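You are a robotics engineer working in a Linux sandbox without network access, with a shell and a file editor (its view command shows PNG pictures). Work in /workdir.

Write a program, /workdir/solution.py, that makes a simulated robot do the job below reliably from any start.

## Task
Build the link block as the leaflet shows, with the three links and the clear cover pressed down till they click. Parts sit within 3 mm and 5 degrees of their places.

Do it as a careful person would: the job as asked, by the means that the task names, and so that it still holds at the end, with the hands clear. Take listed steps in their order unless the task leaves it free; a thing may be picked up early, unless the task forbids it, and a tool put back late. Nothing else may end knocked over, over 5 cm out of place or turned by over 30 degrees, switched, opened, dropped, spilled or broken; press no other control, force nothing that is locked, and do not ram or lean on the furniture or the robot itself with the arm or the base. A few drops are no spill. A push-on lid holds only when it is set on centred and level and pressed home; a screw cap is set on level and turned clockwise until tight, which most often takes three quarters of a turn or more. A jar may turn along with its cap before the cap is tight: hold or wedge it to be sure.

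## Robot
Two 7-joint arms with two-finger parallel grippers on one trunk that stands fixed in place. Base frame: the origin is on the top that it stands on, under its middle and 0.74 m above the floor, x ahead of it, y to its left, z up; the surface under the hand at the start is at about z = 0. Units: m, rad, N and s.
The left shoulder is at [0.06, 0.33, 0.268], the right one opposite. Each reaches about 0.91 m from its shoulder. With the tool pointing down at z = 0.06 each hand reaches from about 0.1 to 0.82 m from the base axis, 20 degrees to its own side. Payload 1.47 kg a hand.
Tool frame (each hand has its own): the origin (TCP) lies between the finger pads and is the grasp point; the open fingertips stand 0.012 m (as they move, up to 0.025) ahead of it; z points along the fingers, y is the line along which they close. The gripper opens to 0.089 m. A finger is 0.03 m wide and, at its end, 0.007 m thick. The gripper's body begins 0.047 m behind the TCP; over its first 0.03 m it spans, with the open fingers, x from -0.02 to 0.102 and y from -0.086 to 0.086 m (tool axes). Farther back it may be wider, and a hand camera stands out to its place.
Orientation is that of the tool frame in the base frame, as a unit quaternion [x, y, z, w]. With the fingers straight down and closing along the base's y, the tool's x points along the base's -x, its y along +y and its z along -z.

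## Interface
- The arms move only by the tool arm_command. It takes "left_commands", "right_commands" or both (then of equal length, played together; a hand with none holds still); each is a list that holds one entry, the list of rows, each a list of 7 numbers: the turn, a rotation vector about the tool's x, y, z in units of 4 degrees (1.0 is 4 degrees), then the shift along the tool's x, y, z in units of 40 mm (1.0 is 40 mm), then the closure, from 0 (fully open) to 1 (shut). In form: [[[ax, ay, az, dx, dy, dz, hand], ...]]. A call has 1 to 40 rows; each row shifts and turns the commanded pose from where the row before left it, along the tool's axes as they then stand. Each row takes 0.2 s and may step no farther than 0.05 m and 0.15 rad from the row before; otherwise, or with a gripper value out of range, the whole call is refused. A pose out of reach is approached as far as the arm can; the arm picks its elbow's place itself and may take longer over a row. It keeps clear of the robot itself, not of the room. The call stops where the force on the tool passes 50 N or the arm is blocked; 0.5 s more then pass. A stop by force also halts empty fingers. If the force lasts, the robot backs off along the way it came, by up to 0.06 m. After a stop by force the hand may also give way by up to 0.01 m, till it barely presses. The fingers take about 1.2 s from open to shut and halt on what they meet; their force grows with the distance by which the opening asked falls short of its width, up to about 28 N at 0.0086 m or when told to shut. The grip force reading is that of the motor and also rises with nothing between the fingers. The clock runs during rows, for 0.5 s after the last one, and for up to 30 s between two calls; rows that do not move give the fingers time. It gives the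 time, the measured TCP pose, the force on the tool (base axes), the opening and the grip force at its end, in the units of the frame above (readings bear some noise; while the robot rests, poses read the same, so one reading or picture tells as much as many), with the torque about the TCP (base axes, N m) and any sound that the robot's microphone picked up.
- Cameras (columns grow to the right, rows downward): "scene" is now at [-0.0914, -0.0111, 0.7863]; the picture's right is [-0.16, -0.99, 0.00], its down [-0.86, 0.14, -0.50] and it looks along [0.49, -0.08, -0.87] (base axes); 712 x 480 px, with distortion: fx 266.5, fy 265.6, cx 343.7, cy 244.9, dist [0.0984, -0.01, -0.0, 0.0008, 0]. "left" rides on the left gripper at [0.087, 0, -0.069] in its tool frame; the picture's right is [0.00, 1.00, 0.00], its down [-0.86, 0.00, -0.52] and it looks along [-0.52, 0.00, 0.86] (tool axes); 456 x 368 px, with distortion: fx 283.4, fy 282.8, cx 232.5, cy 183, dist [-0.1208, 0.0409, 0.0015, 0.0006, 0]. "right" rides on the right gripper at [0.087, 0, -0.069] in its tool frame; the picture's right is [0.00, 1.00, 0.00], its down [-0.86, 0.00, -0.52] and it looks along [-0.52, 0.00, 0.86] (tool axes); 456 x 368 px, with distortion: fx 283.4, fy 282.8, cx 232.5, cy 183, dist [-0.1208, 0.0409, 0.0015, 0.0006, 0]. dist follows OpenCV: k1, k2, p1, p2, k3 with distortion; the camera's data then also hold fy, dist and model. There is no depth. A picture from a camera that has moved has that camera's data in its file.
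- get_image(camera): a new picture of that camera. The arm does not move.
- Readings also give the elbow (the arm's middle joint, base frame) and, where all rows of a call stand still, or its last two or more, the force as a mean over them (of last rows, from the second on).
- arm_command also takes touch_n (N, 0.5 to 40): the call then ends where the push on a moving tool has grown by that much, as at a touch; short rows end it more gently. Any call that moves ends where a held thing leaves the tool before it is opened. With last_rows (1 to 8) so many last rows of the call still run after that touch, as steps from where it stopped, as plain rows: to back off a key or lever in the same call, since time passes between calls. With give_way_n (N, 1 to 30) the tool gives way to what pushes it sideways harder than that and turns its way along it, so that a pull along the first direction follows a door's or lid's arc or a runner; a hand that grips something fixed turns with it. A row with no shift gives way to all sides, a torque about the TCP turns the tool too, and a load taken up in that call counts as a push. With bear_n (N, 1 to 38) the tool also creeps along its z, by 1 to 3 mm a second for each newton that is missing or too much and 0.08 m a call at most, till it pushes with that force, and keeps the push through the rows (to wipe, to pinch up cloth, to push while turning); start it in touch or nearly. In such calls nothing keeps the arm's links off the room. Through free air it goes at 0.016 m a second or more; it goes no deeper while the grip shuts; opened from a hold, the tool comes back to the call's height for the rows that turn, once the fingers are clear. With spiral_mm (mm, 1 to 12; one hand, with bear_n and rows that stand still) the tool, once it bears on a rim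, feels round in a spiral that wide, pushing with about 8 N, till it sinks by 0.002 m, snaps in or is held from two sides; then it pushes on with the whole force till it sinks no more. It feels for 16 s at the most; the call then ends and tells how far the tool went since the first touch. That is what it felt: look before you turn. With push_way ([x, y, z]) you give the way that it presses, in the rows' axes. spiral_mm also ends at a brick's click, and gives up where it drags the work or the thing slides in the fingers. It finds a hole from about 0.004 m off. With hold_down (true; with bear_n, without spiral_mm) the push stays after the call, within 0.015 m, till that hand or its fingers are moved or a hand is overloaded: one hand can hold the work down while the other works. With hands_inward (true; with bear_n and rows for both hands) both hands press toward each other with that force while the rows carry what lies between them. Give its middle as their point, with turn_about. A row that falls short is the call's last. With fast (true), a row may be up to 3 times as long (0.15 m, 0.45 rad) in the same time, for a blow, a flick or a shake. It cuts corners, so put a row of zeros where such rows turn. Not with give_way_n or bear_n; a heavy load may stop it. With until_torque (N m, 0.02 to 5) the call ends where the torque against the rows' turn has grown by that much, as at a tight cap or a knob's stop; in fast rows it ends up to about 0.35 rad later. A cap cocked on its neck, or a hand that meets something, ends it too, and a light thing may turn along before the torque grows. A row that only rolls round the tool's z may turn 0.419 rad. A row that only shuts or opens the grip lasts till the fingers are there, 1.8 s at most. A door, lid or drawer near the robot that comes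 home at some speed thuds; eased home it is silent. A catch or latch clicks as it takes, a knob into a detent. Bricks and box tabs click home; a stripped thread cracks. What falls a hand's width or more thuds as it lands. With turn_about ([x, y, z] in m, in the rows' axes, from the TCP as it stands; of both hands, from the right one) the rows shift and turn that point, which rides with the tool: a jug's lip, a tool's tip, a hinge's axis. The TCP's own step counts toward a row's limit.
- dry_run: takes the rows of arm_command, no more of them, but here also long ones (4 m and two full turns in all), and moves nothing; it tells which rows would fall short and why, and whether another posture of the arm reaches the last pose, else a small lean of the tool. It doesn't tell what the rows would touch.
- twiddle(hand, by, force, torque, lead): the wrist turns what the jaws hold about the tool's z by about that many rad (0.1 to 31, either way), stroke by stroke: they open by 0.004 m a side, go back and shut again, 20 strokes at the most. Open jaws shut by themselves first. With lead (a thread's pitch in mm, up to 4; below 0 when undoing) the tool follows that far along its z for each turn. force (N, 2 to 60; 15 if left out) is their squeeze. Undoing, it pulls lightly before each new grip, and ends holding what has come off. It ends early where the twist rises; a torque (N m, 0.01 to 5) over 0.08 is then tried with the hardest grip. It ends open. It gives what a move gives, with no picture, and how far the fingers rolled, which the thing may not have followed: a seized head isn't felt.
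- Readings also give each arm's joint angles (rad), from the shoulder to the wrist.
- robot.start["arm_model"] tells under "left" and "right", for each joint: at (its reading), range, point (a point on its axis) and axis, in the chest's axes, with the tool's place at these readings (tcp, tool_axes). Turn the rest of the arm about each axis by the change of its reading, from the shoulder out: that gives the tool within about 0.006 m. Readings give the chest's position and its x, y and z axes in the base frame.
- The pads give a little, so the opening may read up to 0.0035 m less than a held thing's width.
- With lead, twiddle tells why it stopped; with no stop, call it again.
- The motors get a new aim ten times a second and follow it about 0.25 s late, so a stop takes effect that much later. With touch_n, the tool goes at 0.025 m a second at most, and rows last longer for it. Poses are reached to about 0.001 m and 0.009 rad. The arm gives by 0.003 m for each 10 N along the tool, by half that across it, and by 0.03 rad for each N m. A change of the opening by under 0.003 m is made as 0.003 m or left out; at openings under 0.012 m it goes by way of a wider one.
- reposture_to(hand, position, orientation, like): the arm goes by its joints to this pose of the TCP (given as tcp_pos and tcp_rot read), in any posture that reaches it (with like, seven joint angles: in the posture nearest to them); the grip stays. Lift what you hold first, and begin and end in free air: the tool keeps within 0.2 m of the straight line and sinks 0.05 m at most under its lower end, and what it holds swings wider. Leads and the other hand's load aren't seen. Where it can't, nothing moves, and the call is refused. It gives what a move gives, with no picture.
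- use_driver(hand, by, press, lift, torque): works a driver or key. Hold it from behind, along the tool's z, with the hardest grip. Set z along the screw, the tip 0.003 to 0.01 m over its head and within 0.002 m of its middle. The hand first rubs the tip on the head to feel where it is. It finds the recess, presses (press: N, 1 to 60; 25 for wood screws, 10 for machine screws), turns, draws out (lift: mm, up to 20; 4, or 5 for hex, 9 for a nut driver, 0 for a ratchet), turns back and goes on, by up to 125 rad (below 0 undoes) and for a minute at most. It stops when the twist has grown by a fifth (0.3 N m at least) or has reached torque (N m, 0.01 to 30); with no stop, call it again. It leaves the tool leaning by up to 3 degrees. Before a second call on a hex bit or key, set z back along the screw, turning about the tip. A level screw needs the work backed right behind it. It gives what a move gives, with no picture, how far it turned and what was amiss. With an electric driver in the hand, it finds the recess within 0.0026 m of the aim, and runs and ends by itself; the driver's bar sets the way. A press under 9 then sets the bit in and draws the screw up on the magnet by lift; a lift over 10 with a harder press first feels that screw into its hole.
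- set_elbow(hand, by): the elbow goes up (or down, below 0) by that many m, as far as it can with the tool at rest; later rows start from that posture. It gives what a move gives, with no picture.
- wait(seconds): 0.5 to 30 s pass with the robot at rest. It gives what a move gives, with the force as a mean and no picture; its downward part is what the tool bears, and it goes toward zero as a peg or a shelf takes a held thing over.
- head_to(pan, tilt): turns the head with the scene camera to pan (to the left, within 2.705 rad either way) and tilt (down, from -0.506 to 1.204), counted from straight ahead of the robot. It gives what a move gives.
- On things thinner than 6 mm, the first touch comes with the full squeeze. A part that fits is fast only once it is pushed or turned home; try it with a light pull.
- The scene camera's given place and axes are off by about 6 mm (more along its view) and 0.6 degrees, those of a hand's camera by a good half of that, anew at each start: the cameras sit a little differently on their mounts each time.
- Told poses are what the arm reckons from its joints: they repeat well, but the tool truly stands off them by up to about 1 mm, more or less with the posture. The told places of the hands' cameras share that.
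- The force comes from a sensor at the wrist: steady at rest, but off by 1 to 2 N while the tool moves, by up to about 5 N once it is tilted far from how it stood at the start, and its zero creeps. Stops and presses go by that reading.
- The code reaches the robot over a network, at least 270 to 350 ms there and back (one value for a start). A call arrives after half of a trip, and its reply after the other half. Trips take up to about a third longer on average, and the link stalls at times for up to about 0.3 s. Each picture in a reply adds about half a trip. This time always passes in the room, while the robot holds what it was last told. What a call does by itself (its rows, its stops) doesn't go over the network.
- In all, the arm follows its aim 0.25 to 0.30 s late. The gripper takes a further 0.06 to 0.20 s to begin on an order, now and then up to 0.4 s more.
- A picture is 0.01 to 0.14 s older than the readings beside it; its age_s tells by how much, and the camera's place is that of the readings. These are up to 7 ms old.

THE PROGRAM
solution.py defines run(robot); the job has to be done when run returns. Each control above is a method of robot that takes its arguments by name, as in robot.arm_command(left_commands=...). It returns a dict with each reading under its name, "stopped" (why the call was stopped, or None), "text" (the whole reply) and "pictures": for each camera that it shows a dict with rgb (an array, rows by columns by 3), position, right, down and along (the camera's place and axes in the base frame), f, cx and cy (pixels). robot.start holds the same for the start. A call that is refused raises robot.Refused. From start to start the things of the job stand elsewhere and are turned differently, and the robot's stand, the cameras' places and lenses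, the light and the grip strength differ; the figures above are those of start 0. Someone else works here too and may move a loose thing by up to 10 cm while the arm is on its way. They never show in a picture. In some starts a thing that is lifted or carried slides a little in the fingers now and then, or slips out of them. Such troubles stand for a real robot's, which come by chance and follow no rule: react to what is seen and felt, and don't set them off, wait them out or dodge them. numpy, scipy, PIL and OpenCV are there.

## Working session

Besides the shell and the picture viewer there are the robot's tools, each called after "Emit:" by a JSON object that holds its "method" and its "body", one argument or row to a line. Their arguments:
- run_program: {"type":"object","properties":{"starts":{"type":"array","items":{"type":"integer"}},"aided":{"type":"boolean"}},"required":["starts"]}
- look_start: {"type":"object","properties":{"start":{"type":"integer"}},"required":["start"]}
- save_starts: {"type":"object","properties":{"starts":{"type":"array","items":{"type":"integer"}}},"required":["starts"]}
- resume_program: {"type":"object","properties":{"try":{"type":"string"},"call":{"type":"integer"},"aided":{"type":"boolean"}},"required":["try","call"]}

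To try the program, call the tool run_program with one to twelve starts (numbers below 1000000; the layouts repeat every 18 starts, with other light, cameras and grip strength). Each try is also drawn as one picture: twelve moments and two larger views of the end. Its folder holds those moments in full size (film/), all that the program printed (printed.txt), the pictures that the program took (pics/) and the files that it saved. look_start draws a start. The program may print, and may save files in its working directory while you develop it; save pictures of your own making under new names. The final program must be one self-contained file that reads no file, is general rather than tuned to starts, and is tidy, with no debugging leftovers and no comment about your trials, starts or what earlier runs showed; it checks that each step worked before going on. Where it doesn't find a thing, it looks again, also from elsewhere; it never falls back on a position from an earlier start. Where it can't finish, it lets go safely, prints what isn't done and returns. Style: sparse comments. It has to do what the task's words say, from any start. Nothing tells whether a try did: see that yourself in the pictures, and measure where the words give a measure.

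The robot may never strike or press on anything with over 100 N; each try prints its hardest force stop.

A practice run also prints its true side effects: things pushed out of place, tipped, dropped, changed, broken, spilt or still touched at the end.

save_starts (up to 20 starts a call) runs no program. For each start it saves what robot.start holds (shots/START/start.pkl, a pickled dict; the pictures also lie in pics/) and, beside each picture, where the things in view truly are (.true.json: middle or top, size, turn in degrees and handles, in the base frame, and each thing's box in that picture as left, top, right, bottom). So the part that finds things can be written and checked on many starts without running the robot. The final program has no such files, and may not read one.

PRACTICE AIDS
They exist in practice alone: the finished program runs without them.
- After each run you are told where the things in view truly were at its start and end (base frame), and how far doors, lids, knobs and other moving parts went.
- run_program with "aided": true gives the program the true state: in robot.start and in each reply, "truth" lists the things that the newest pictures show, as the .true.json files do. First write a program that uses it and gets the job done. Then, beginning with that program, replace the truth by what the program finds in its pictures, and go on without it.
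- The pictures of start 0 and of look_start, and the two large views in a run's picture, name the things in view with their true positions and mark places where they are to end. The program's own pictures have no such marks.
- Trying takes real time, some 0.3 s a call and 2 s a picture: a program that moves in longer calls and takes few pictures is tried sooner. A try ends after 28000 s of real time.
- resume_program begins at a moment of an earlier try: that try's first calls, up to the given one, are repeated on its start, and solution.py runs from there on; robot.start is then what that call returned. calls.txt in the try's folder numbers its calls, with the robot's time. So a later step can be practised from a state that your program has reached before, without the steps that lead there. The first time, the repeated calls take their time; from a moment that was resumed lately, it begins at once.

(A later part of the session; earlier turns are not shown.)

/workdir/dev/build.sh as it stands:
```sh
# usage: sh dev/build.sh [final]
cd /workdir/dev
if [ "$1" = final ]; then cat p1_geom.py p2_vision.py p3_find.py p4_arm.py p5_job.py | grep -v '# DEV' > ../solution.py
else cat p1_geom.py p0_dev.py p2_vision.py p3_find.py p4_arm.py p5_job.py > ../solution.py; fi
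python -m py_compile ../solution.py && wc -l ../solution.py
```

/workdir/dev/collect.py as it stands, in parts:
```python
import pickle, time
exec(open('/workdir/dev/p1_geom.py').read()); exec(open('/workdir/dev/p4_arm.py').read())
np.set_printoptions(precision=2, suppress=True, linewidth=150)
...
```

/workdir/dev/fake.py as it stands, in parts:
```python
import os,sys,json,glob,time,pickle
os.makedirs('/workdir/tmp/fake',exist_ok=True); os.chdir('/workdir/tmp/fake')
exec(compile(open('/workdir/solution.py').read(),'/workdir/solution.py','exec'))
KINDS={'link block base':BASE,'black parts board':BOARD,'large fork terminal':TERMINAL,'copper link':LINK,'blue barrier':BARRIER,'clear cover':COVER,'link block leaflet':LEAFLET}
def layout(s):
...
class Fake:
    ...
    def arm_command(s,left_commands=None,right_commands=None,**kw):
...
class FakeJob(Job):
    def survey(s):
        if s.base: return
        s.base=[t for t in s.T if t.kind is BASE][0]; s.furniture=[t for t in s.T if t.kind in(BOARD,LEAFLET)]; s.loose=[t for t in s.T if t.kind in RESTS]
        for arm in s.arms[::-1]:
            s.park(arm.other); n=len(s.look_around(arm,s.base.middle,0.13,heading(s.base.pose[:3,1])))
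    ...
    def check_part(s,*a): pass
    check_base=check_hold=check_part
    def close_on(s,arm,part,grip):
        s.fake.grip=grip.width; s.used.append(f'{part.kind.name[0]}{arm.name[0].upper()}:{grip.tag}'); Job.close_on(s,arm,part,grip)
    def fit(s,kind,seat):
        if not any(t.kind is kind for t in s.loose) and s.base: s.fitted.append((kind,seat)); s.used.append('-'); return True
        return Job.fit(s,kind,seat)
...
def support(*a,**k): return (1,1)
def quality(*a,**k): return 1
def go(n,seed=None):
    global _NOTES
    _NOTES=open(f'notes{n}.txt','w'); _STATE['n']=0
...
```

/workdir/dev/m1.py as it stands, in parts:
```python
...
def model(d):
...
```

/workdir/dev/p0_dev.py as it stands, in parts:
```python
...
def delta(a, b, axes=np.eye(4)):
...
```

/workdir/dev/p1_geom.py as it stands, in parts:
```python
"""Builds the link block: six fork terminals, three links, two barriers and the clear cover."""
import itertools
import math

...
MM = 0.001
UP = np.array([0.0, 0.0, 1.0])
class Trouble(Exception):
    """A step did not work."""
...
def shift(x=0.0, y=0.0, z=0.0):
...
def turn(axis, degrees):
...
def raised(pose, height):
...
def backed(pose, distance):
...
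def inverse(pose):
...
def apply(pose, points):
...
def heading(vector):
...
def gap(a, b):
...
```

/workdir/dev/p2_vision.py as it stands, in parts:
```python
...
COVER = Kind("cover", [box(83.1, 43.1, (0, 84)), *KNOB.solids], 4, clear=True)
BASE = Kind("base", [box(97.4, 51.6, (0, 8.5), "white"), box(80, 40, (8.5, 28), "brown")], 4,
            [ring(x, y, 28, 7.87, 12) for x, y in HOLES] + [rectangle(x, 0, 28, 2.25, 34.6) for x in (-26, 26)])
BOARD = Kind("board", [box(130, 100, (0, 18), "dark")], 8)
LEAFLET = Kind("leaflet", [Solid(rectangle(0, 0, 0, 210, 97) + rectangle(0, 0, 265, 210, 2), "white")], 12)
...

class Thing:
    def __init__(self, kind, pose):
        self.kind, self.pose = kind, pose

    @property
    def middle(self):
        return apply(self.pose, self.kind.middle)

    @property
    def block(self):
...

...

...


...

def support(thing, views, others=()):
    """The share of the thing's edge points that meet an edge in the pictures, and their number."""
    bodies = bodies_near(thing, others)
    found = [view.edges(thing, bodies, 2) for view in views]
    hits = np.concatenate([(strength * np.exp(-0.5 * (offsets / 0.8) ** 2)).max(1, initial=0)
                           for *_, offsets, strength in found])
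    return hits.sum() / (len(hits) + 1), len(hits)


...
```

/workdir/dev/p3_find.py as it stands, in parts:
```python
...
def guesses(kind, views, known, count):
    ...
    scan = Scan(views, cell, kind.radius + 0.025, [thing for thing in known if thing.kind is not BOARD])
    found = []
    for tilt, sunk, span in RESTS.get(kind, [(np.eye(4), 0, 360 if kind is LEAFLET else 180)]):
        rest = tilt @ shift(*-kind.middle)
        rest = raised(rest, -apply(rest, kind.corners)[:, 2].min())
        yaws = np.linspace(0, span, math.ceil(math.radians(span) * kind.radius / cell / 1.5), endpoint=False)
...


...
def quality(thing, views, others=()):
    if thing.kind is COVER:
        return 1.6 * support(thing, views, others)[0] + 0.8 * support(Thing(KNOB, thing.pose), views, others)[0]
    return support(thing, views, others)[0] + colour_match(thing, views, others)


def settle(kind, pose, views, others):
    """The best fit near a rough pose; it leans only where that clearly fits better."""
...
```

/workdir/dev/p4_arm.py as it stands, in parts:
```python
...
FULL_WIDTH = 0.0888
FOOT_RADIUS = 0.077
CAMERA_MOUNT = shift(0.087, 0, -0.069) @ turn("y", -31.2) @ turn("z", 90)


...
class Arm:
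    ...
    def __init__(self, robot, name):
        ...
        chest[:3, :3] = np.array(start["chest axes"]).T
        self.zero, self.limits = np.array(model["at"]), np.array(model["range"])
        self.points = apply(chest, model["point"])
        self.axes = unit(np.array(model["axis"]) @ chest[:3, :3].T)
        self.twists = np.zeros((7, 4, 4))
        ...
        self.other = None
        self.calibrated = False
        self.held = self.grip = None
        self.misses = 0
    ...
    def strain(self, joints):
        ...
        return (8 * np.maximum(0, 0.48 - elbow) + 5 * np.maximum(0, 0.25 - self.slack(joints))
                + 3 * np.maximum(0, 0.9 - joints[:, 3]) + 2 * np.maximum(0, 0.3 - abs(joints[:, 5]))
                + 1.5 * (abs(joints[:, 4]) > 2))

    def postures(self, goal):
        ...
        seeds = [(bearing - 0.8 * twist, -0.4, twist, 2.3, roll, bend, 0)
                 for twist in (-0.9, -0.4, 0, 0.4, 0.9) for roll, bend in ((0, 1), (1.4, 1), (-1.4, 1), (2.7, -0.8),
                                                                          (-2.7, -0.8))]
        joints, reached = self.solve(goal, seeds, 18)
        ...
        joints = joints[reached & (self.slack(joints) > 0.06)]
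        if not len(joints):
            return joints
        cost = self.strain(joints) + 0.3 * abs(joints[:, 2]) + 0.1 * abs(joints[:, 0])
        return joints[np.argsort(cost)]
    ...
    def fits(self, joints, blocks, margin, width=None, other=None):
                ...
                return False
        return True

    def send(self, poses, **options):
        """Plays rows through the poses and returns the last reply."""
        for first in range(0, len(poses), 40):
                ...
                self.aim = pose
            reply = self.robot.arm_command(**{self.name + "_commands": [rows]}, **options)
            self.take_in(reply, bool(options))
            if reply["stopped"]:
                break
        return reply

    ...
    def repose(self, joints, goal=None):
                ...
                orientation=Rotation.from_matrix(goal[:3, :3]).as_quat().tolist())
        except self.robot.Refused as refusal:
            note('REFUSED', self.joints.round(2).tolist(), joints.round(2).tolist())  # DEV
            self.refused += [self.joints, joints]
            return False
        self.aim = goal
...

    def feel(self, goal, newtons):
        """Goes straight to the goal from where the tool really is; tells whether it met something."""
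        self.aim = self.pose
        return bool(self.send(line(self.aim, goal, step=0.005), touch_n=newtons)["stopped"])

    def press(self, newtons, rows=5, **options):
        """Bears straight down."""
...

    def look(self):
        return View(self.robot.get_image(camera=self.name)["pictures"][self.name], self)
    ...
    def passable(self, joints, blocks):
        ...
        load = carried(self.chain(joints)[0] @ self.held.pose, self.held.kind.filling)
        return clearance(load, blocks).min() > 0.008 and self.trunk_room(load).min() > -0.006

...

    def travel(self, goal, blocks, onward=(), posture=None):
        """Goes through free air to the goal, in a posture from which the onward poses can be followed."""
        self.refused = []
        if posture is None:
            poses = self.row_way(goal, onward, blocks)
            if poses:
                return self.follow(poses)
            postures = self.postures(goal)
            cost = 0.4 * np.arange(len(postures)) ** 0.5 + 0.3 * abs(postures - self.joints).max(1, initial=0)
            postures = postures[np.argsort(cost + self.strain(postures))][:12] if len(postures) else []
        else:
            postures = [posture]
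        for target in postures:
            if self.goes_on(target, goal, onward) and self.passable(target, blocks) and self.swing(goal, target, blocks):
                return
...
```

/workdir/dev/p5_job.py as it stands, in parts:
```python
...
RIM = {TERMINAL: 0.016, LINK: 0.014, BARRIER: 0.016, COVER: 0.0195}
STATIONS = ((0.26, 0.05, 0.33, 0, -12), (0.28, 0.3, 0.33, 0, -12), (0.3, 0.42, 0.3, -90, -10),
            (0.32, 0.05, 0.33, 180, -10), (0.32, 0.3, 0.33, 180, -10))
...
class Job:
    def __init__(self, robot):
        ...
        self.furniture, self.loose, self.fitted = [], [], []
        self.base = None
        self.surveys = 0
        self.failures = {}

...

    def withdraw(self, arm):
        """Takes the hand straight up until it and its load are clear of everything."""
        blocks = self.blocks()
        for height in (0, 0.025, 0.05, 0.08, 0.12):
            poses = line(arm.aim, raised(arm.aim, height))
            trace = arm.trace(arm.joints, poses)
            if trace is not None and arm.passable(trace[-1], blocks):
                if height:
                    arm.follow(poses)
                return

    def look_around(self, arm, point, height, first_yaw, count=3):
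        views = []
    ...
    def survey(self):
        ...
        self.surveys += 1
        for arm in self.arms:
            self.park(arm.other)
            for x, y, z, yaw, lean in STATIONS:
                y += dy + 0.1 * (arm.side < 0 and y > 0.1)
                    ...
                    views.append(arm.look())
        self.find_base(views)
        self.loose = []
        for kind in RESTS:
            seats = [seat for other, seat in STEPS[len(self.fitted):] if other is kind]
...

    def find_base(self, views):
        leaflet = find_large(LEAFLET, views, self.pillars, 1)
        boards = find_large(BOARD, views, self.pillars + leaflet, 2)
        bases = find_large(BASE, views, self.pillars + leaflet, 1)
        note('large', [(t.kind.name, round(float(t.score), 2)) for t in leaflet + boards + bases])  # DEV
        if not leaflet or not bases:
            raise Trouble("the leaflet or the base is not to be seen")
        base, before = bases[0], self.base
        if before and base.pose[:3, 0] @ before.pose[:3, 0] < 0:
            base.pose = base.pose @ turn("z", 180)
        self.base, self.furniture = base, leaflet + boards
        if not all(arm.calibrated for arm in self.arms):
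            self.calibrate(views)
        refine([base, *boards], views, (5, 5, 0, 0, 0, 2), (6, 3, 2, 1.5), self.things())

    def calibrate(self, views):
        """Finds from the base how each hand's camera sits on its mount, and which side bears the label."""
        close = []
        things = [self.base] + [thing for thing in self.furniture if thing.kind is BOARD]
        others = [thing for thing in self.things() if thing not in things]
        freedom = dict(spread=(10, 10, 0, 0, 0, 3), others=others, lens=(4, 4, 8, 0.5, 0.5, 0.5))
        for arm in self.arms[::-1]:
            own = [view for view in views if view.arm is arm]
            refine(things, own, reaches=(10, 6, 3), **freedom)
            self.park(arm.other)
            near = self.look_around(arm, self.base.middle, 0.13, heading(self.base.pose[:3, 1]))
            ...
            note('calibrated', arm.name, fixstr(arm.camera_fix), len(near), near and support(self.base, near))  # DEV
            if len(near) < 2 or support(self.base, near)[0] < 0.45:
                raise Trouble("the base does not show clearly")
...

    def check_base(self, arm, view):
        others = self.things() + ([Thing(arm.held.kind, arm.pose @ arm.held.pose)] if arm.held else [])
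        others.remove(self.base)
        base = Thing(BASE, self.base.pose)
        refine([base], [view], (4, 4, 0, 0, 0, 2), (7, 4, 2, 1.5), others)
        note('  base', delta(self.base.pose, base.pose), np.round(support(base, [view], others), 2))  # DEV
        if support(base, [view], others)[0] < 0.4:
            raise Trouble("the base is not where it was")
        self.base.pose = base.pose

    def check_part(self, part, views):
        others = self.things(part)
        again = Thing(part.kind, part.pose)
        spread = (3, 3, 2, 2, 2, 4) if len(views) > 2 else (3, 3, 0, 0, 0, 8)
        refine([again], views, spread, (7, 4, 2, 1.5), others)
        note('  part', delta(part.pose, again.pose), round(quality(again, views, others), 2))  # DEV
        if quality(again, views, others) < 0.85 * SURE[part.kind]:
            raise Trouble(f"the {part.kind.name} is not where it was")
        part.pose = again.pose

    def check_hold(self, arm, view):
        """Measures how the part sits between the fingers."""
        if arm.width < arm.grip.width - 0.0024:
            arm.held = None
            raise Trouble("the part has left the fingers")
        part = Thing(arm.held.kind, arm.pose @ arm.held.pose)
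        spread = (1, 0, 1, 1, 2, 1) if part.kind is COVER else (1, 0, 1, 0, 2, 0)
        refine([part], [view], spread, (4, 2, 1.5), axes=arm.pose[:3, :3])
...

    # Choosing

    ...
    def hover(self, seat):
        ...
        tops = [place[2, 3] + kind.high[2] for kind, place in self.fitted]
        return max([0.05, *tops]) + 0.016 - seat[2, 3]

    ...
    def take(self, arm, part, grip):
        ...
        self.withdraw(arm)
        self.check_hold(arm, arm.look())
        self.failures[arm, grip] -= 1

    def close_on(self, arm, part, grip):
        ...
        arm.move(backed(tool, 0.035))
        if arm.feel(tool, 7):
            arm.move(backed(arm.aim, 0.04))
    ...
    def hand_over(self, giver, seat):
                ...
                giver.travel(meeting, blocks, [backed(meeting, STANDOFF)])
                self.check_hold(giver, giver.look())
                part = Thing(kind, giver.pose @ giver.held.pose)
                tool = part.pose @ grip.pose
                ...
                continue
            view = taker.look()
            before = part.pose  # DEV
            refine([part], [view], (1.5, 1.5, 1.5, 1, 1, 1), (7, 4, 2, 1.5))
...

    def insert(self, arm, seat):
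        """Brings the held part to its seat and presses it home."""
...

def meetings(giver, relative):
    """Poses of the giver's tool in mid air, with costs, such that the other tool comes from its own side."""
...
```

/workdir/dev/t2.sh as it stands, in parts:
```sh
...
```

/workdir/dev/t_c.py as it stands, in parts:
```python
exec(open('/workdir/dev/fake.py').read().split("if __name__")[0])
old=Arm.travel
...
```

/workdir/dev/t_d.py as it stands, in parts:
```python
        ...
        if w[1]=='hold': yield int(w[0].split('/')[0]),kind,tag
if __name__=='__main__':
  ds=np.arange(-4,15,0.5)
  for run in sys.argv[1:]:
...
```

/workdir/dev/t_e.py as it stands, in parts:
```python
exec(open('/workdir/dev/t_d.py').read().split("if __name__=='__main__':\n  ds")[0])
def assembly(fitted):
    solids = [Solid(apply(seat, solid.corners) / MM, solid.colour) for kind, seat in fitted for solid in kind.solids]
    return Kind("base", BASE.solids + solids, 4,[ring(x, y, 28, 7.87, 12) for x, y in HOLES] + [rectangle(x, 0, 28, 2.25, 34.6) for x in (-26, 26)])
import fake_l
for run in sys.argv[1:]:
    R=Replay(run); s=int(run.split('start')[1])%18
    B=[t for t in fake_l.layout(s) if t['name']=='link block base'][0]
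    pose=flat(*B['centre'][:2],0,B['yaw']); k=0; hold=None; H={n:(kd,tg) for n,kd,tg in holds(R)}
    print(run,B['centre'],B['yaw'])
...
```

```bash
cd /workdir; cat > dev/t_h.py <<'E'
exec(open('/workdir/dev/t_d.py').read().split("if __name__=='__main__':\n  ds")[0])
def sup(thing,views,ways):
    found = [view.edges(thing, [], 2) for view in views]
    hits = np.concatenate([(strength * np.exp(-0.5 * (offsets / 0.8) ** 2)).max(1, initial=0) for *_, offsets, strength in found])
    w = (np.vstack([unit(f[1]) for f in found]) @ ways) ** 2
    return (hits @ w / (w.sum(0) + 1))
for run in sys.argv[1:]:
    R=Replay(run); row=[]
    for n,kind,tag in holds(R):
        v=R.view(n); best=None
        for g in [g for g in GRIPS[kind] if g.tag==tag]:
            fits=[]
            for sl in (0,3,6,9):
                P=v.tool@inverse(g.pose)
                part=Thing(kind,raised(P,-sl*MM))
                refine([part],[v],(1.5,0,1.5,0,3,0),(4,2,1.5),axes=v.tool[:3,:3])
                s=sup(part,[v],v.tool[:3,[0,2]]).mean()
                fits.append((s,sl,delta(P,part.pose,v.tool)))
            if best is None or max(fits)[0]>max(best)[0]: best=fits
        f=max(best,key=lambda f:f[0]-0.008*f[1]); d=f[2].strip('()').replace('|',' ').split()
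        row.append(f'{n}{kind.name[0]}{tag} x{d[0]} z{d[2]} r{d[4]} {f[0]:.2f}/{best[0][0]:.2f}')
    print(run,' | '.join(row))
E
python dev/t_h.py 014_start41 014_start39 014_start36
```

```text
014_start41 46tT16+ x-0.3 z0.0 r-1.2 0.56/0.56 | 48tT16+ x-0.4 z0.9 r-1.3 0.50/0.50 | 62tT16+ x0.4 z-0.7 r0.8 0.47/0.47 | 64tT16+ x0.9 z-0.7 r0.8 0.47/0.47 | 79tT16- x0.2 z0.3 r-0.2 0.58/0.58 | 81tT16- x0.3 z-0.6 r-0.1 0.60/0.60 | 96tT16+ x-1.9 z4.4 r-0.3 0.48/0.43 | 98tT16+ x0.3 z1.3 r-1.2 0.56/0.56 | 114tT16+/-15 x-0.3 z-0.5 r-1.1 0.58/0.58 | 116tT16+/-15 x-0.5 z0.6 r-1.3 0.64/0.64 | 132tT16+/30 x-0.3 z-0.5 r0.3 0.58/0.58 | 135tT16+/30 x-0.1 z0.3 r0.5 0.64/0.64 | 150lT14+ x-0.4 z2.4 r2.3 0.77/0.68 | 153lT14+ x0.2 z2.5 r2.4 0.72/0.63 | 169lT14+ x0.4 z1.1 r1.9 0.66/0.66 | 171lT14+ x-0.4 z0.1 r0.9 0.63/0.63 | 187lS62+ x-0.8 z-1.8 r4.2 0.63/0.63 | 189lS62+ x0.5 z-1.3 r3.0 0.79/0.79 | 198lT14+ x1.4 z-0.3 r3.2 0.64/0.64 | 201lT14+ x0.7 z0.5 r1.8 0.60/0.60 | 217bT4- x0.1 z-0.4 r0.0 0.55/0.55 | 219bT4- x0.7 z-0.8 r0.2 0.55/0.55 | 233bT4+ x0.4 z0.4 r0.3 0.61/0.61 | 235bT4+ x-1.2 z6.4 r-0.2 0.60/0.21 | 243bT4+ x-0.2 z5.8 r-0.3 0.55/0.20 | 248bT4+ x-1.3 z9.3 r0.3 0.60/0.12 | 256bT4+ x0.4 z5.5 r-0.2 0.63/0.32 | 296bS68- x0.5 z-1.7 r0.7 0.86/0.86 | 299bS68- x-3.4 z0.3 r-0.9 0.78/0.66 | 308bT4+ x1.1 z0.5 r-0.1 0.54/0.54 | 312bT4+ x1.3 z0.6 r0.0 0.58/0.58 | 337cT27-/55 x0.8 z-0.1 r-0.1 0.58/0.58 | 339cT27-/55 x2.3 z2.7 r2.6 0.56/0.56 | 356cT27+ x0.6 z-1.1 r-0.6 0.56/0.56 | 358cT27+ x-1.6 z1.2 r-0.6 0.65/0.65
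014_start39 45tT16- x0.2 z-1.1 r0.5 0.45/0.45 | 48tT16- x0.6 z-0.3 r0.8 0.61/0.61 | 62tT16+ x0.3 z-0.9 r-0.3 0.53/0.53 | 64tT16+ x-0.7 z-1.0 r0.1 0.52/0.52 | 80tT16+ x-0.9 z-0.8 r0.1 0.44/0.44 | 82tT16+ x-2.4 z-0.7 r-1.3 0.36/0.36 | 99tT16+ x-0.2 z-0.7 r0.1 0.47/0.47 | 101tT16+ x-1.0 z-1.5 r0.5 0.56/0.56 | 116tT16-/-30 x2.5 z-1.7 r5.0 0.28/0.28 | 119tT16-/-30 x-0.2 z-1.8 r0.3 0.52/0.52 | 134tT16+/-38 x-0.3 z-0.4 r-0.2 0.50/0.50 | 137tT16+/-38 x-0.9 z-0.3 r-0.0 0.44/0.44 | 152lT14+ x-1.2 z-0.7 r0.3 0.62/0.62 | 154lT14+ x0.2 z-0.4 r2.5 0.70/0.70 | 170lT14+ x-1.3 z1.4 r0.5 0.69/0.62 | 172lT14+ x0.5 z-0.2 r2.8 0.76/0.76 | 188lS62+/30 x-0.3 z-1.1 r3.8 0.57/0.57 | 191lS62+/30 x0.4 z0.0 r2.3 0.59/0.59 | 202lS62+/-15 x0.2 z0.3 r1.7 0.59/0.59 | 204lS62+/-15 x-0.2 z1.8 r0.5 0.84/0.84 | 215lT14+ x-0.5 z1.1 r-0.2 0.57/0.57 | 219lT14+ x0.4 z1.1 r1.8 0.60/0.60 | 236bT4-/-15 x1.0 z-0.5 r0.4 0.48/0.48 | 238bT4-/-15 x0.0 z-0.1 r0.2 0.57/0.57 | 252bT4+/15 x-0.2 z-0.2 r-0.0 0.64/0.64 | 255bT4+/15 x0.3 z0.0 r-0.1 0.64/0.64 | 277cB2+/35 x-1.4 z1.0 r0.8 0.68/0.68 | 301cB2+/35 x3.8 z3.6 r-2.1 0.48/0.45 | 318cT27+/-45 x-2.0 z2.0 r-1.5 0.39/0.39 | 321cT27+/-45 x1.4 z-2.7 r0.2 0.38/0.38 | 338cT27+ x-2.6 z1.2 r-1.5 0.53/0.53 | 340cT27+ x-0.9 z0.7 r-0.5 0.59/0.59
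014_start36 46tT16- x-0.2 z-1.1 r0.4 0.48/0.48 | 48tT16- x-0.2 z-1.3 r0.4 0.54/0.54 | 64tT16- x-0.0 z0.5 r0.5 0.50/0.50 | 66tT16- x-0.9 z-0.2 r-0.2 0.54/0.54 | 80tT16+ x0.3 z-1.0 r0.6 0.50/0.50 | 82tT16+ x0.3 z-0.2 r0.4 0.52/0.52 | 97tT16+ x0.1 z-0.7 r1.1 0.39/0.39 | 99tT16+ x0.0 z-0.8 r0.6 0.56/0.56 | 114tT16+/15 x0.1 z-0.8 r0.5 0.56/0.56 | 116tT16+/15 x0.4 z-0.2 r0.6 0.58/0.58 | 131tS14+ x-1.0 z1.6 r0.1 0.58/0.41 | 133tS14+ x1.6 z1.1 r-1.1 0.52/0.52 | 142tT16- x-0.5 z-0.2 r0.4 0.56/0.56 | 145tT16- x-0.9 z1.3 r-0.1 0.55/0.51 | 162lT14+ x-0.0 z0.1 r2.0 0.75/0.75 | 165lT14+ x0.8 z0.6 r2.1 0.61/0.61 | 181lS62+ x-0.0 z-0.7 r-0.7 0.46/0.46 | 183lS62+ x0.2 z-2.6 r3.5 0.83/0.83 | 193lT14+ x-0.6 z-1.1 r-0.1 0.55/0.55 | 197lT14+ x0.5 z-1.1 r2.0 0.67/0.67 | 215lS62-/30 x-0.9 z1.8 r0.3 0.65/0.65 | 217lS62-/30 x-2.2 z0.5 r1.1 0.80/0.80 | 226lT14+ x-0.7 z0.1 r-0.6 0.62/0.62 | 229lT14+ x0.4 z0.2 r1.6 0.65/0.65 | 246bT4+ x-4.8 z-0.1 r-3.5 0.31/0.31 | 249bT4+ x-1.1 z2.5 r0.3 0.57/0.52 | 264bT4+ x-0.8 z3.4 r0.7 0.46/0.38 | 266bT4+ x-1.7 z2.6 r0.5 0.59/0.55 | 286cT27-/55 x-1.4 z0.6 r-1.4 0.60/0.55 | 288cT27-/55 x0.9 z-0.2 r0.2 0.43/0.43 | 306cT27+ x0.1 z-0.3 r-0.5 0.56/0.56 | 308cT27+ x0.7 z0.1 r0.3 0.53/0.53
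```

```bash
cd /workdir; cp -r dev dev_bak014; python - <<'E'
import re
def edit(path, pairs):
    s=open(path).read()
    for a,b in pairs:
        assert s.count(a)==1,(path,a,s.count(a))
        s=s.replace(a,b)
    open(path,'w').write(s)

edit('dev/p2_vision.py',[
('''BASE = Kind("base", [box(97.4, 51.6, (0, 8.5), "white"), box(80, 40, (8.5, 28), "brown")], 4,
            [ring(x, y, 28, 7.87, 12) for x, y in HOLES] + [rectangle(x, 0, 28, 2.25, 34.6) for x in (-26, 26)])
''','''OPENINGS = [ring(x, y, 28, 7.87, 12) for x, y in HOLES] + [rectangle(x, 0, 28, 2.25, 34.6) for x in (-26, 26)]
BASE = Kind("base", [box(97.4, 51.6, (0, 8.5), "white"), box(80, 40, (8.5, 28), "brown")], 4, OPENINGS)
'''),
('''class Thing:
''','''def assembly(fitted):
    """The base and the parts in it as one kind of thing."""
    solids = [Solid(apply(seat, solid.corners) / MM, solid.colour) for kind, seat in fitted for solid in kind.solids]
    return Kind("base", BASE.solids + solids, 4, OPENINGS)


class Thing:
'''),
('''    @property
    def corners(self):
        return apply(self.pose, self.kind.corners)

''',''),
('''def support(thing, views, others=()):
    """The share of the thing's edge points that meet an edge in the pictures, and their number."""
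    bodies = bodies_near(thing, others)
    found = [view.edges(thing, bodies, 2) for view in views]
    hits = np.concatenate([(strength * np.exp(-0.5 * (offsets / 0.8) ** 2)).max(1, initial=0)
                           for *_, offsets, strength in found])
    return hits.sum() / (len(hits) + 1), len(hits)
''','''def support(thing, views, others=(), both_ways=False):
    """The share of the thing's edge points that meet an edge in the pictures;
    with both_ways, the lesser share of those that fix it along its x and along its y."""
    bodies = bodies_near(thing, others)
    found = [view.edges(thing, bodies, 2)[1:] for view in views]
    rates, offsets, strength = (np.vstack(column) for column in zip(*found))
    hits = (strength * np.exp(-0.5 * (offsets / 0.8) ** 2)).max(1, initial=0)
    weights = (unit(rates) @ thing.pose[:3, :2]) ** 2 if both_ways else np.ones((len(hits), 1))
    return (hits @ weights / (weights.sum(0) + 1)).min()
'''),
])
edit('dev/p3_find.py',[
('''1.6 * support(thing, views, others)[0] + 0.8 * support(Thing(KNOB, thing.pose), views, others)[0]''','''1.6 * support(thing, views, others) + 0.8 * support(Thing(KNOB, thing.pose), views, others)'''),
('''return support(thing, views, others)[0] + colour''','''return support(thing, views, others) + colour'''),
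('''def settle(kind, pose, views, others):''','''def best_fit(kind, starts, views, spread, others, measure=quality):
    """The score and the pose of the best fit from several first poses."""
    fits = []
    for pose in starts:
        thing = Thing(kind, pose)
        refine([thing], views, spread, (7, 4, 2, 1.5), others)
        fits.append((measure(thing, views, others), thing.pose))
    return max(fits, key=lambda fit: fit[0])


def around(pose, step):
    return [shift(x, y) @ pose for x, y in ((0, 0), (step, 0), (-step, 0), (0, step), (0, -step))]


def settle(kind, pose, views, others):'''),
('''    found = []
    for score, thing in sorted(fits, key=lambda fit: -fit[0]):
        thing.score = score  # DEV
        if score > SURE[kind] and not any(overlap(thing, other) for other in found):''','''    found, same = [], [thing for thing in known if thing.kind is kind]
    for score, thing in sorted(fits, key=lambda fit: -fit[0]):
        thing.score = score  # DEV
        if score > SURE[kind] and not any(overlap(thing, other) for other in found + same):'''),
])
edit('dev/p4_arm.py',[
('''+ 3 * np.maximum(0, 0.9 - joints[:, 3]) + 2 * np.maximum(0, 0.3 - abs(joints[:, 5]))
                + 1.5 * (abs(joints[:, 4]) > 2))''','''+ 3 * np.maximum(0, 0.9 - joints[:, 3]) + 2 * np.maximum(0, 0.3 - abs(joints[:, 5])))'''),
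('''        self.zero, self.limits = np.array(model["at"]), np.array(model["range"])
''','''        self.zero, self.limits = np.array(model["at"]), np.array(model["range"])
        self.limits[4] = self.limits[4].clip(-WRIST_ROLL, WRIST_ROLL)
'''),
('''FOOT_RADIUS = 0.077
''','''FOOT_RADIUS = 0.077
WRIST_ROLL = 2.3  # beyond it the wrist is flipped over
'''),
('''                 for twist in (-0.9, -0.4, 0, 0.4, 0.9) for roll, bend in ((0, 1), (1.4, 1), (-1.4, 1), (2.7, -0.8),
                                                                          (-2.7, -0.8))]''','''                 for twist in (-0.9, -0.4, 0, 0.4, 0.9) for roll, bend in ((0, 1), (1.4, 1), (-1.4, 1), (0, -0.5))]'''),
('''            reply = self.robot.arm_command(**{self.name + "_commands": [rows]}, **options)
''','''            try:
                reply = self.robot.arm_command(**{self.name + "_commands": [rows]}, **options)
            except self.robot.Refused as refusal:
                raise Trouble(f"the {self.name} arm refused a move: {refusal}") from None
'''),
('''        except self.robot.Refused as refusal:
            note('REFUSED', self.joints.round(2).tolist(), joints.round(2).tolist())  # DEV
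            self.refused += [self.joints, joints]
''','''        except self.robot.Refused:
            note('REFUSED', self.joints.round(2).tolist(), joints.round(2).tolist())  # DEV
            self.refused += [joints, self.joints] if len(self.refused) > 1 else [joints]
'''),
('''    def feel(self, goal, newtons):
        """Goes straight to the goal from where the tool really is; tells whether it met something."""
        self.aim = self.pose
        return bool(self.send(line(self.aim, goal, step=0.005), touch_n=newtons)["stopped"])
''','''    def feel(self, newtons, *poses):
        """Goes slowly through the poses from where the tool really is; tells whether it met something."""
        self.aim = self.pose
        return bool(self.send(polyline([self.aim, *poses], step=0.005), touch_n=newtons)["stopped"])
'''),
('''    def press(self, newtons, rows=5, **options):''','''    def press(self, newtons, rows=6, **options):'''),
('''        return clearance(load, blocks).min() > 0.008 and self.trunk_room(load).min() > -0.006''',
'''        return (min(clearance(load, blocks).min(), clearance(load - (0, 0, SAG, 0), blocks).min()) > 0.008
                and self.trunk_room(load).min() > -0.006)'''),
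('''WRIST_ROLL = 2.3''','''SAG = 0.008  # how far a load may slide down between the fingers
WRIST_ROLL = 2.3'''),
('''    def travel(self, goal, blocks, onward=(), posture=None):''','''    def travel(self, goal, blocks, onward=()):'''),
('''        if posture is None:
            poses = self.row_way(goal, onward, blocks)
            if poses:
                return self.follow(poses)
            postures = self.postures(goal)
            cost = 0.4 * np.arange(len(postures)) ** 0.5 + 0.3 * abs(postures - self.joints).max(1, initial=0)
            postures = postures[np.argsort(cost + self.strain(postures))][:12] if len(postures) else []
        else:
            postures = [posture]
        for target in postures:
''','''        poses = self.row_way(goal, onward, blocks)
        if poses:
            return self.follow(poses)
        postures = self.postures(goal)
        cost = 0.4 * np.arange(len(postures)) ** 0.5 + 0.3 * abs(postures - self.joints).max(1, initial=0)
        for target in postures[np.argsort(cost + self.strain(postures))][:12]:
'''),
('''        if not len(joints):
            return joints
''',''),
('''    def look(self):''','''    def check_hold(self):
        if self.held and self.width < 0.5 * self.grip.width:
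            name, self.held = self.held.kind.name, None
            raise Trouble(f"the {name} has left the fingers")

    def look(self):'''),
])

s=open('dev/p5_job.py').read()
def between(a,b,new):
    global s
    i=s.index(a); j=s.index(b,i); s=s[:i]+new+s[j:]
def rep(a,b):
    global s
    assert s.count(a)==1,(a,s.count(a)); s=s.replace(a,b)
rep('''STATIONS = (''','''CLICKING = LINK, COVER
STATIONS = (''')
between('    def withdraw(','    def look_around','''    def withdraw(self, arm):
        """Takes the hand straight up, or else straight back, until it and its load are clear of everything."""
        blocks = self.blocks()
        for way, distance in itertools.product((raised, backed), (0, 0.025, 0.05, 0.08, 0.12)):
            poses = line(arm.aim, way(arm.aim, distance))
            trace = arm.trace(arm.joints, poses)
            if trace is not None and arm.passable(trace[-1], blocks):
                if distance:
                    arm.follow(poses)
                return

''')
rep('''        self.find_base(views)
        self.loose = []
''','''        if len(views) < 3:
            raise Trouble("the hands cannot get to look at the table")
        self.find_base(views)
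        self.loose = []
''')
between('    def find_base(','    def calibrate','''    def find_base(self, views):
        leaflet = find_large(LEAFLET, views, self.pillars, 1)
        boards = find_large(BOARD, views, self.pillars + leaflet, 2)
        starts = [pose for _, pose in guesses(BASE, views, self.pillars + leaflet, 4)]
        note('large', [(t.kind.name, round(float(t.score), 2)) for t in leaflet + boards])  # DEV
        if not leaflet or not starts:
            raise Trouble("the leaflet or the base is not to be seen")
        self.furniture = leaflet + boards
        if not self.calibrated:
            self.base = Thing(BASE, starts[0])
            self.calibrate(views)
        last = self.base.pose
        starts = [pose if pose[:3, 0] @ last[:3, 0] > 0 else pose @ turn("z", 180) for pose in starts]
        self.base.pose = self.fit_base([last, *starts], views, self.pillars + leaflet)
        refine(boards, views, (5, 5, 0, 0, 0, 2), (6, 3, 2, 1.5), self.things())

    def fit_base(self, starts, views, others):
        score, pose = best_fit(assembly(self.fitted), starts, views, (4, 4, 0, 0, 0, 2), others,
                               lambda *fit: support(*fit, both_ways=True))
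        note('  base', delta(self.base.pose, pose), round(score, 2))  # DEV
        if score < 0.38:
            raise Trouble("the base does not show clearly")
        return pose

''')
rep('''            own = [view for view in views if view.arm is arm]
''','''            arm.camera_fix = np.eye(4)
            own = [view for view in views if view.arm is arm]
            if len(own) < 2:
                raise Trouble(f"the {arm.name} hand cannot get to look at the table")
''')
rep("support(self.base, near)[0] < 0.45","support(self.base, near) < 0.5")
rep('''        for arm in self.arms:
            arm.calibrated = True
''','''        self.calibrated = True
''')
rep('''        self.base = None
''','''        self.base = None
        self.calibrated = False
''')
between('    def check_base(','    # Choosing','''    def check_base(self, arm, view):
        """Measures the base anew from close by; its row of like parts is also tried one step on."""
        last = self.base.pose
        held = [Thing(arm.held.kind, arm.pose @ arm.held.pose)] if arm.held else []
        starts = around(last, 0.006) + [last @ shift(x) for x in (-0.052, 0.052)]
        pose = self.fit_base(starts, [view], self.pillars + self.loose + held)
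        if gap(last, pose)[0] > 0.012:
            raise Trouble("the base is not where it was")
        self.base.pose = pose

    def check_part(self, part, views):
        spread = (3, 3, 2, 2, 2, 4) if len(views) > 2 else (3, 3, 0, 0, 0, 8)
        score, pose = best_fit(part.kind, around(part.pose, 0.004), views, spread, self.things(part))
        note('  part', delta(part.pose, pose), round(score, 2))  # DEV
        if score < 0.9 * SURE[part.kind]:
            raise Trouble(f"the {part.kind.name} is not where it was")
        part.pose = pose

    def in_seat(self, part, seat):
        error = inverse(self.base.pose @ seat) @ part.pose
        return (np.linalg.norm(apply(error, part.kind.middle) - part.kind.middle) < 0.003
                and angle_between(error[:3, 2], UP) < 6 and abs(wrap(heading(error[:3, 0]), 180)) < 10)

    def on_base(self, part):
        return (abs(apply(inverse(self.base.pose), part.middle)[:2]) < BASE.high[:2]).all()

''')
rep("max([0.05, *tops]) + 0.016 - seat[2, 3]","max([0.05, *tops]) + SAG + 0.015 - seat[2, 3]")
rep('''        self.check_hold(arm, arm.look())
        self.failures[arm, grip] -= 1''','''        arm.check_hold()
        self.failures[arm, grip] -= 1''')
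rep("if arm.feel(tool, 7):","if arm.feel(7, tool):")
rep('''                self.check_hold(giver, giver.look())
''','''                giver.check_hold()
''')
between("            view = taker.look()\n","            return True\n        return False\n\n    def resting_way",'''            slid = [shift(*way * distance) @ part.pose for way in (-UP, giver.pose[:3, 2]) for distance in (0, 0.004, 0.008)]
            score, pose = best_fit(kind, slid[1:], [taker.look()], (1.5, 1.5, 1.5, 1, 1, 1), ())
            note('  offered', delta(part.pose, pose, tool), round(score, 2))  # DEV
            self.close_on(taker, Thing(kind, pose), grip)
            self.let_go(giver, 0.012)
            giver.move(backed(giver.aim, STANDOFF))
''')
rep('''        self.check_hold(arm, arm.look())
        arm.feel(raised(tool, -0.006), 5)
''','''        arm.feel(5, raised(tool, -0.006))
        arm.check_hold()
''')
between('    def insert(','def meetings','''    def clicked(self):
        return any("snap" in arm.heard for arm in self.arms)

    def insert(self, arm, seat):
        """Brings the held part to its seat, presses it home and lets go; tells whether it went in."""
        kind = arm.held.kind
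        rim, hover, push = RIM[kind], self.hover(seat), 22 if kind in CLICKING else 14

        def height():
            return (arm.pose @ arm.held.pose)[2, 3] - seat[2, 3]

        def tool(over):
            return raised(self.base.pose @ seat @ inverse(arm.held.pose), over)

        def on_rim():
            return height() > rim - 0.005 and not self.clicked()

        arm.misses += 1
        self.park(arm.other)
        arm.travel(tool(hover), self.blocks(), [tool(0)])
        arm.check_hold()
        self.check_base(arm, arm.look())
        arm.move(tool(hover - 0.004))
        if not arm.feel(6, tool(rim + 0.006)):
            note('  above', delta(tool(rim + 0.006), arm.pose))  # DEV
            arm.feel(10, tool(rim + 0.003), tool(-0.004))
        arm.check_hold()
        note('  touch %.1f' % (1000 * height()), delta(tool(0), arm.pose), arm.force)  # DEV
        if height() < rim + 0.012 and (kind in CLICKING or height() > 0.002):
            arm.press(push)
            note('  press %.1f' % (1000 * height()), arm.force, arm.heard)  # DEV
            if on_rim():
                arm.press(10, 1, spiral_mm=4)
                note('  spiral %.1f' % (1000 * height()), delta(tool(0), arm.pose))  # DEV
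                arm.press(push)
                note('  press %.1f' % (1000 * height()), arm.force, arm.heard)  # DEV
        if on_rim():
            arm.move(raised(arm.pose, hover - height()))
            return False
        self.let_go(arm, 0.016 if kind is COVER else 0.008)
        above = raised(arm.pose, 0.05)
        arm.move(above, above @ shift(y=0.025))
        return True

    def check_seated(self, arm, kind, seat):
        view = arm.look()
        self.check_base(arm, view)
        starts = [raised(self.base.pose @ seat, height) for height in (0, 0.005, 0.01)]
        score, pose = best_fit(kind, starts, [view], (0.3, 0.3, 2, 0, 0, 4 * (kind is TERMINAL)), self.things())
        note('  seated', delta(starts[0], pose, self.base.pose), round(score, 2))  # DEV
        if score < SURE[kind] or not self.in_seat(Thing(kind, pose), seat):
            raise Trouble(f"the {kind.name} is not seen in its seat")

    def press_home(self, arm, kind, seat):
        """Presses on the part's top with the fingertips until it clicks."""
        self.check_base(arm, arm.look())
        part = Thing(kind, self.base.pose @ seat)
        self.loose.append(part)
        tools = [part.pose @ grip.pose for grip in grips((0, 0, kind.high[2] / MM), -Z, X, 0, (0,))]
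        tool = min(tools, key=lambda pose: gap(arm.pose, pose)[1])
        arm.set_width(0.0)
        arm.travel(raised(tool, 0.02), self.blocks(), [tool])
        if arm.feel(8, raised(tool, -0.006)):
            note('  fingertips', delta(tool, arm.pose))  # DEV
            for newtons in (26, 36):
                if not self.clicked():
                    arm.press(newtons, 8)
                    note('  press', delta(tool, arm.pose), arm.force, arm.heard)  # DEV
        arm.move(raised(arm.pose, 0.05))
        if not self.clicked():
            raise Trouble(f"the {kind.name} did not click")
        self.loose.remove(part)

    def advance(self, kind, seat):
        """Takes the next step toward filling the seat; tells whether it is filled."""
        arm = self.holder()
        if arm:
            wanted = arm.held.kind is kind and arm.misses < 3 and not any(map(self.on_base, self.loose))
            place = self.seat_way(arm, arm.grip, kind, seat)[1] if wanted else None
            if place is None:
                if not wanted or kind is COVER or not self.hand_over(arm, seat):
                    self.set_down(arm)
                return False
            if not self.insert(arm, place):
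                return False
            if kind not in CLICKING:
                self.check_seated(arm, kind, seat)
            elif not self.clicked():
                self.press_home(arm, kind, seat)
            return True
        strays = [part for part in self.loose if self.on_base(part)]
        for part in strays:
            if part.kind is kind and kind not in CLICKING and self.in_seat(part, seat):
                self.loose.remove(part)
                return True
        parts = strays or [part for part in self.loose if part.kind is kind]
        choice = self.choose(parts, seat if all(part.kind is kind for part in parts) else None)
        if choice:
            self.take(*choice)
        else:
            self.make_room(kind)
        return False

    def recover(self):
        for arm in self.arms:
            arm.aim = arm.pose
            with contextlib.suppress(Trouble):
                if arm.held:
                    arm.set_width(0.0)
                    arm.check_hold()
            with contextlib.suppress(Trouble):
                self.withdraw(arm)
        for arm in self.arms:
            with contextlib.suppress(Trouble):
                self.park(arm)

    def fit(self, kind, seat):
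        """Gets one part of a kind into the seat, whatever state things are in."""
        doubt, troubles = not self.calibrated, 0
        for arm in self.arms:
            arm.heard = ""
        for _ in range(30):
            try:
                if doubt:
                    self.survey()
                    doubt = False
                if self.advance(kind, seat):
                    return True
            except Trouble as trouble:
                print(f"{kind.name}: {trouble}")
                note('TROUBLE', trouble)  # DEV
                self.recover()
                if kind in CLICKING and self.clicked() and not self.holder():
                    return True
                troubles += 1
                doubt = doubt or troubles % 3 == 0 or not isinstance(trouble, NoWay)
                if troubles > 7:
                    break
        return False

    def put_away(self, arm):
        """Leaves what the hand still holds on a free spot, or else on whatever is under it."""
        with contextlib.suppress(Trouble):
            self.set_down(arm)
        if arm.held:
            arm.feel(5, raised(arm.pose, -arm.pose[2, 3]))
            self.let_go(arm, 0.016)
            arm.move(backed(arm.aim, STANDOFF))

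    def run(self):
        for arm in self.arms:
            with contextlib.suppress(Trouble):
                arm.move(raised(arm.aim, max(0.01, 0.33 - arm.aim[2, 3])))
        for kind, seat in STEPS:
            if not self.fit(kind, seat):
                break
            self.fitted.append((kind, seat))
        for arm in self.arms:
            with contextlib.suppress(Trouble):
                if arm.held:
                    self.put_away(arm)
                self.park(arm)
        missing = [kind.name for kind, _ in STEPS[len(self.fitted):]]
        print("Not fitted: " + ", ".join(missing) if missing else "The link block is built.")


''')
open('dev/p5_job.py','w').write(s)
edit('dev/p1_geom.py',[('import itertools\n','import contextlib\nimport itertools\n')])
edit('dev/p4_arm.py',[('        self.calibrated = False\n','')])
edit('dev/fake.py',[('''        if s.base: return
''','''        if s.base: return
        s.calibrated=True
'''),("    check_base=check_hold=check_part\n","    check_base=check_seated=check_part\n"),
("s.fitted.append((kind,seat)); s.used.append('-')","s.used.append('-')"),
("def quality(*a,**k): return 1\n","def quality(*a,**k): return 1\ndef best_fit(kind,starts,*a): return 1,starts[2]\n")])
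E
sh dev/build.sh; grep -n "support(" dev/p5_job.py; time sh dev/t2.sh dev/fake.py
```

```text
1661 ../solution.py
186:                               lambda *fit: support(*fit, both_ways=True))
207:            note('calibrated', arm.name, fixstr(arm.camera_fix), len(near), near and support(self.base, near))  # DEV
208:            if len(near) < 2 or support(self.base, near) < 0.5:
The link block is built.
0 cpu 7 sim 456 swings 13 tL:T16+ tL:T16+ tL:T16+ tL:T16+ tL:T16-/15 tL:S14+ tR:T16- lL:T14+ lL:S62+ lR:T14+ lL:S44+/30 lL:S62+ lR:T14+ bR:T4+ bR:T4- cR:T27-/55 cR:T27+ []
The link block is built.
2 cpu 7 sim 394 swings 4 tL:T16- tL:T16+ tL:T16-/-30 tL:T16-/-30 tL:T16-/-30 tL:T14+/-30 lL:T14- lL:T14+ lL:S62+ lR:T14+ bR:T4+/-15 bR:T4+/-15 cL:T27+/-45 cL:T27+ []
The link block is built.
4 cpu 7 sim 427 swings 4 tL:T16- tL:T16- tL:T16+/15 tL:T16+/15 tL:T16+/30 tL:T16-/38 lL:T14+ lL:S62+ lR:T14+ lL:S62+ lR:T14+ bR:T4+ bR:T4- cR:T27-/45 cR:T27+ []
The link block is built.
6 cpu 7 sim 420 swings 9 tL:T16+ tL:T16+/-15 tL:T16+/-30 tL:T16+/-38 tL:T16+/-38 tL:T14-/-30 lL:T14- lL:T14- lL:S62- lR:T14+/-15 bR:T4+/-15 bR:T4-/15 cR:T27+/-45 cR:T27+ []
The link block is built.
8 cpu 7 sim 419 swings 7 tL:T16+ tL:T16+ tL:T16- tL:T16- tL:T16+ tL:T16+/15 lL:T14+ lL:S62+ lR:T14+ lL:S62+ lR:T14+ bR:T4+ bR:T4- cR:T27+/-45 cR:T27+ []
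The link block is built.
10 cpu 10 sim 461 swings 14 tL:T16- tL:T16+ tL:T16- tL:T16-/15 tL:T16-/30 tL:T16+/30 lL:T14+ lL:T14+ lL:S44+ lR:T14- bR:T4+ bR:T4- cR:B2-/-35 cR:T27-/45 cR:T27+ []
The link block is built.
12 cpu 6 sim 346 swings 7 tL:T16+ tL:T16- tL:T16+/-15 tL:T16+/30 tL:T16-/15 tL:T16+/38 lL:T14- lL:T14+ lL:T14+ bR:T4-/15 bR:T4-/15 cR:T27+ []
The link block is built.
14 cpu 8 sim 468 swings 6 tL:T16+ tL:T16+ tL:T16- tL:T16- tL:T16+ tL:T16+/15 lL:T14+ lL:S62+/-30 lR:T14+ lL:S44-/15 lR:T14+ bR:T4+ bR:T4- cR:B2+/45 cR:T27-/45 cR:T27+ []
The link block is built.
16 cpu 7 sim 447 swings 7 tL:T16+ tL:T16- tL:T16+ tL:T16+ tL:T16+o7 tL:T12+/15 lL:T14+ lR:S62+ lL:T14+ lR:S62+/-15 lL:T14- bR:T4-/30 bR:T4+/-30 cR:T27+/-45 cR:T27- []
The link block is built.
1 cpu 7 sim 439 swings 12 tL:T16+ tL:T16+ tL:T16+ tL:T16- tL:T16-/-30 tL:T16-/38 lL:T14+ lL:S62+ lR:T14+ lR:S44+ lL:T14+ bR:T4+ bR:T4+/-15 cR:T27-/45 cR:T27+ []
The link block is built.
3 cpu 9 sim 442 swings 7 tL:T16+ tL:T16+ tL:T16+ tL:T16+ tL:T16-/-30 tL:T14-/38 lL:T14+ lL:T14+ lR:S62+ lL:T14+ bR:T4+/-15 bR:T4-/15 cR:B2+/-35 cR:T27-/-45 cR:T27+ []
The link block is built.
5 cpu 7 sim 382 swings 8 tL:T16- tL:T16+ tL:T16+ tL:T16+ tL:T16- tL:T16-/-30 lL:T14+ lL:T14+ lL:S62+ lR:T14+ bR:T4+ bR:T4- cR:T27-/55 cR:T27- []
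The link block is built.
7 cpu 8 sim 481 swings 11 tL:T16+ tL:T16+ tL:T16+ tL:T16- tL:T16-/15 tL:T16+/15 lL:T14+ lL:S62+ lR:T14+ lL:S62-/-30 lR:S62- lL:T14+/15 bR:T4- bR:T4- cR:T27+/-45 cR:T27+ []
The link block is built.
9 cpu 7 sim 410 swings 11 tL:T16+ tL:T16+ tL:T16+/15 tL:T16+/15 tL:T16+/30 tL:T16-/30 lL:T14+ lL:T14+ lL:B3-/-15 lR:T14+ bR:T4-/15 cR:T27+/-45 bR:T4- cL:T27+ []
The link block is built.
11 cpu 7 sim 405 swings 14 tL:T16+ tL:T16-/-15 tL:T16-/-15 tL:T16+/-30 tL:T16+/-30 tL:T16+/-38o12 lL:T14+ lL:T14+/-15 lL:S62- lR:T14+/15 bR:T4-/30 bR:T4-/30 cR:T27+/-45 cR:T27+ []
The link block is built.
13 cpu 9 sim 463 swings 17 tR:T16- tL:T16+ tL:T16+ tR:T16+ tL:T12+ tL:T12+ lL:T14+ lL:T14+ lL:S44+ lR:T14+ bR:T4+ bR:T4-/15 cR:B2-/-35 cR:T27+/-45 cR:T27- []
The link block is built.
15 cpu 6 sim 419 swings 5 tL:T16- tL:T16+ tL:T16- tL:T16+ tL:T16+o-7 tL:T16- lL:T14+ lL:S62- lR:T14+/15 lL:S44- lR:T14+ bR:T4- bR:T4- cR:T27+/-45 cR:T27+ []
The link block is built.
17 cpu 9 sim 445 swings 14 tL:T16+ tL:T16+ tL:T16- tL:T16+ tL:T16+/15 tL:T16+/-30 lR:T14+ lL:T14- lL:S62+ lR:T14- bR:T4- bR:T4-/15 cR:B2-/-35 cR:T27-/45 cR:T27+ []
real	1m10.370s
user	2m15.410s
sys	0m0.334s
```

```bash
cd /workdir; cat > dev/ed.py <<'E'
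def edit(path, pairs):
    path='/workdir/dev/'+path; s=open(path).read()
    for a,b in pairs:
        assert s.count(a)==1,(path,a,s.count(a))
        s=s.replace(a,b)
    open(path,'w').write(s)
E
python - <<'E'
exec(open('/workdir/dev/ed.py').read())
edit('p5_job.py',[
('''        self.loose.append(part)
        tools = [part.pose''','''        tools = [part.pose'''),
('''        arm.travel(raised(tool, 0.02), self.blocks(), [tool])
''','''        arm.travel(raised(tool, 0.02), np.array([*self.blocks(), part.block]), [tool])
'''),
('''            raise Trouble(f"the {kind.name} did not click")
        self.loose.remove(part)
''','''            raise Trouble(f"the {kind.name} did not click")
'''),
('''    def on_base(self, part):
        return (abs(apply(inverse(self.base.pose), part.middle)[:2]) < BASE.high[:2]).all()
''','''    def strays(self):
        """The loose parts on the base that can be taken off it."""
        return [part for part in self.loose
                if (abs(apply(inverse(self.base.pose), part.middle)[:2]) < BASE.high[:2]).all()
                and self.choose([part], None)]
'''),
("arm.misses < 3 and not any(map(self.on_base, self.loose))","arm.misses < 3 and not self.strays()"),
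('''        strays = [part for part in self.loose if self.on_base(part)]
        for part in strays:
''','''        for part in self.loose:
'''),
("parts = strays or [","parts = self.strays() or ["),
('''        rim, hover, push = RIM[kind], self.hover(seat), 22 if kind in CLICKING else 14
''','''        rim, hover, push = RIM[kind], self.hover(seat), 22 if kind in CLICKING else 14
        if kind in CLICKING and HOOK(55, 56): push = 7  # DEV
'''),
])
s=open('/workdir/dev/p0_dev.py').read()
s+='''
import os
def HOOK(*starts): return any(os.getcwd().endswith('start%d' % n) for n in starts)
'''
open('/workdir/dev/p0_dev.py','w').write(s)
E
sh dev/build.sh; sh dev/t2.sh dev/fake.py "[0,9]"
```

```text
1665 ../solution.py
The link block is built.
0 cpu 7 sim 456 swings 13 tL:T16+ tL:T16+ tL:T16+ tL:T16+ tL:T16-/15 tL:S14+ tR:T16- lL:T14+ lL:S62+ lR:T14+ lL:S44+/30 lL:S62+ lR:T14+ bR:T4+ bR:T4- cR:T27-/55 cR:T27+ []
The link block is built.
9 cpu 8 sim 410 swings 11 tL:T16+ tL:T16+ tL:T16+/15 tL:T16+/15 tL:T16+/30 tL:T16-/30 lL:T14+ lL:T14+ lL:B3-/-15 lR:T14+ bR:T4-/15 cR:T27+/-45 bR:T4- cL:T27+ []
```

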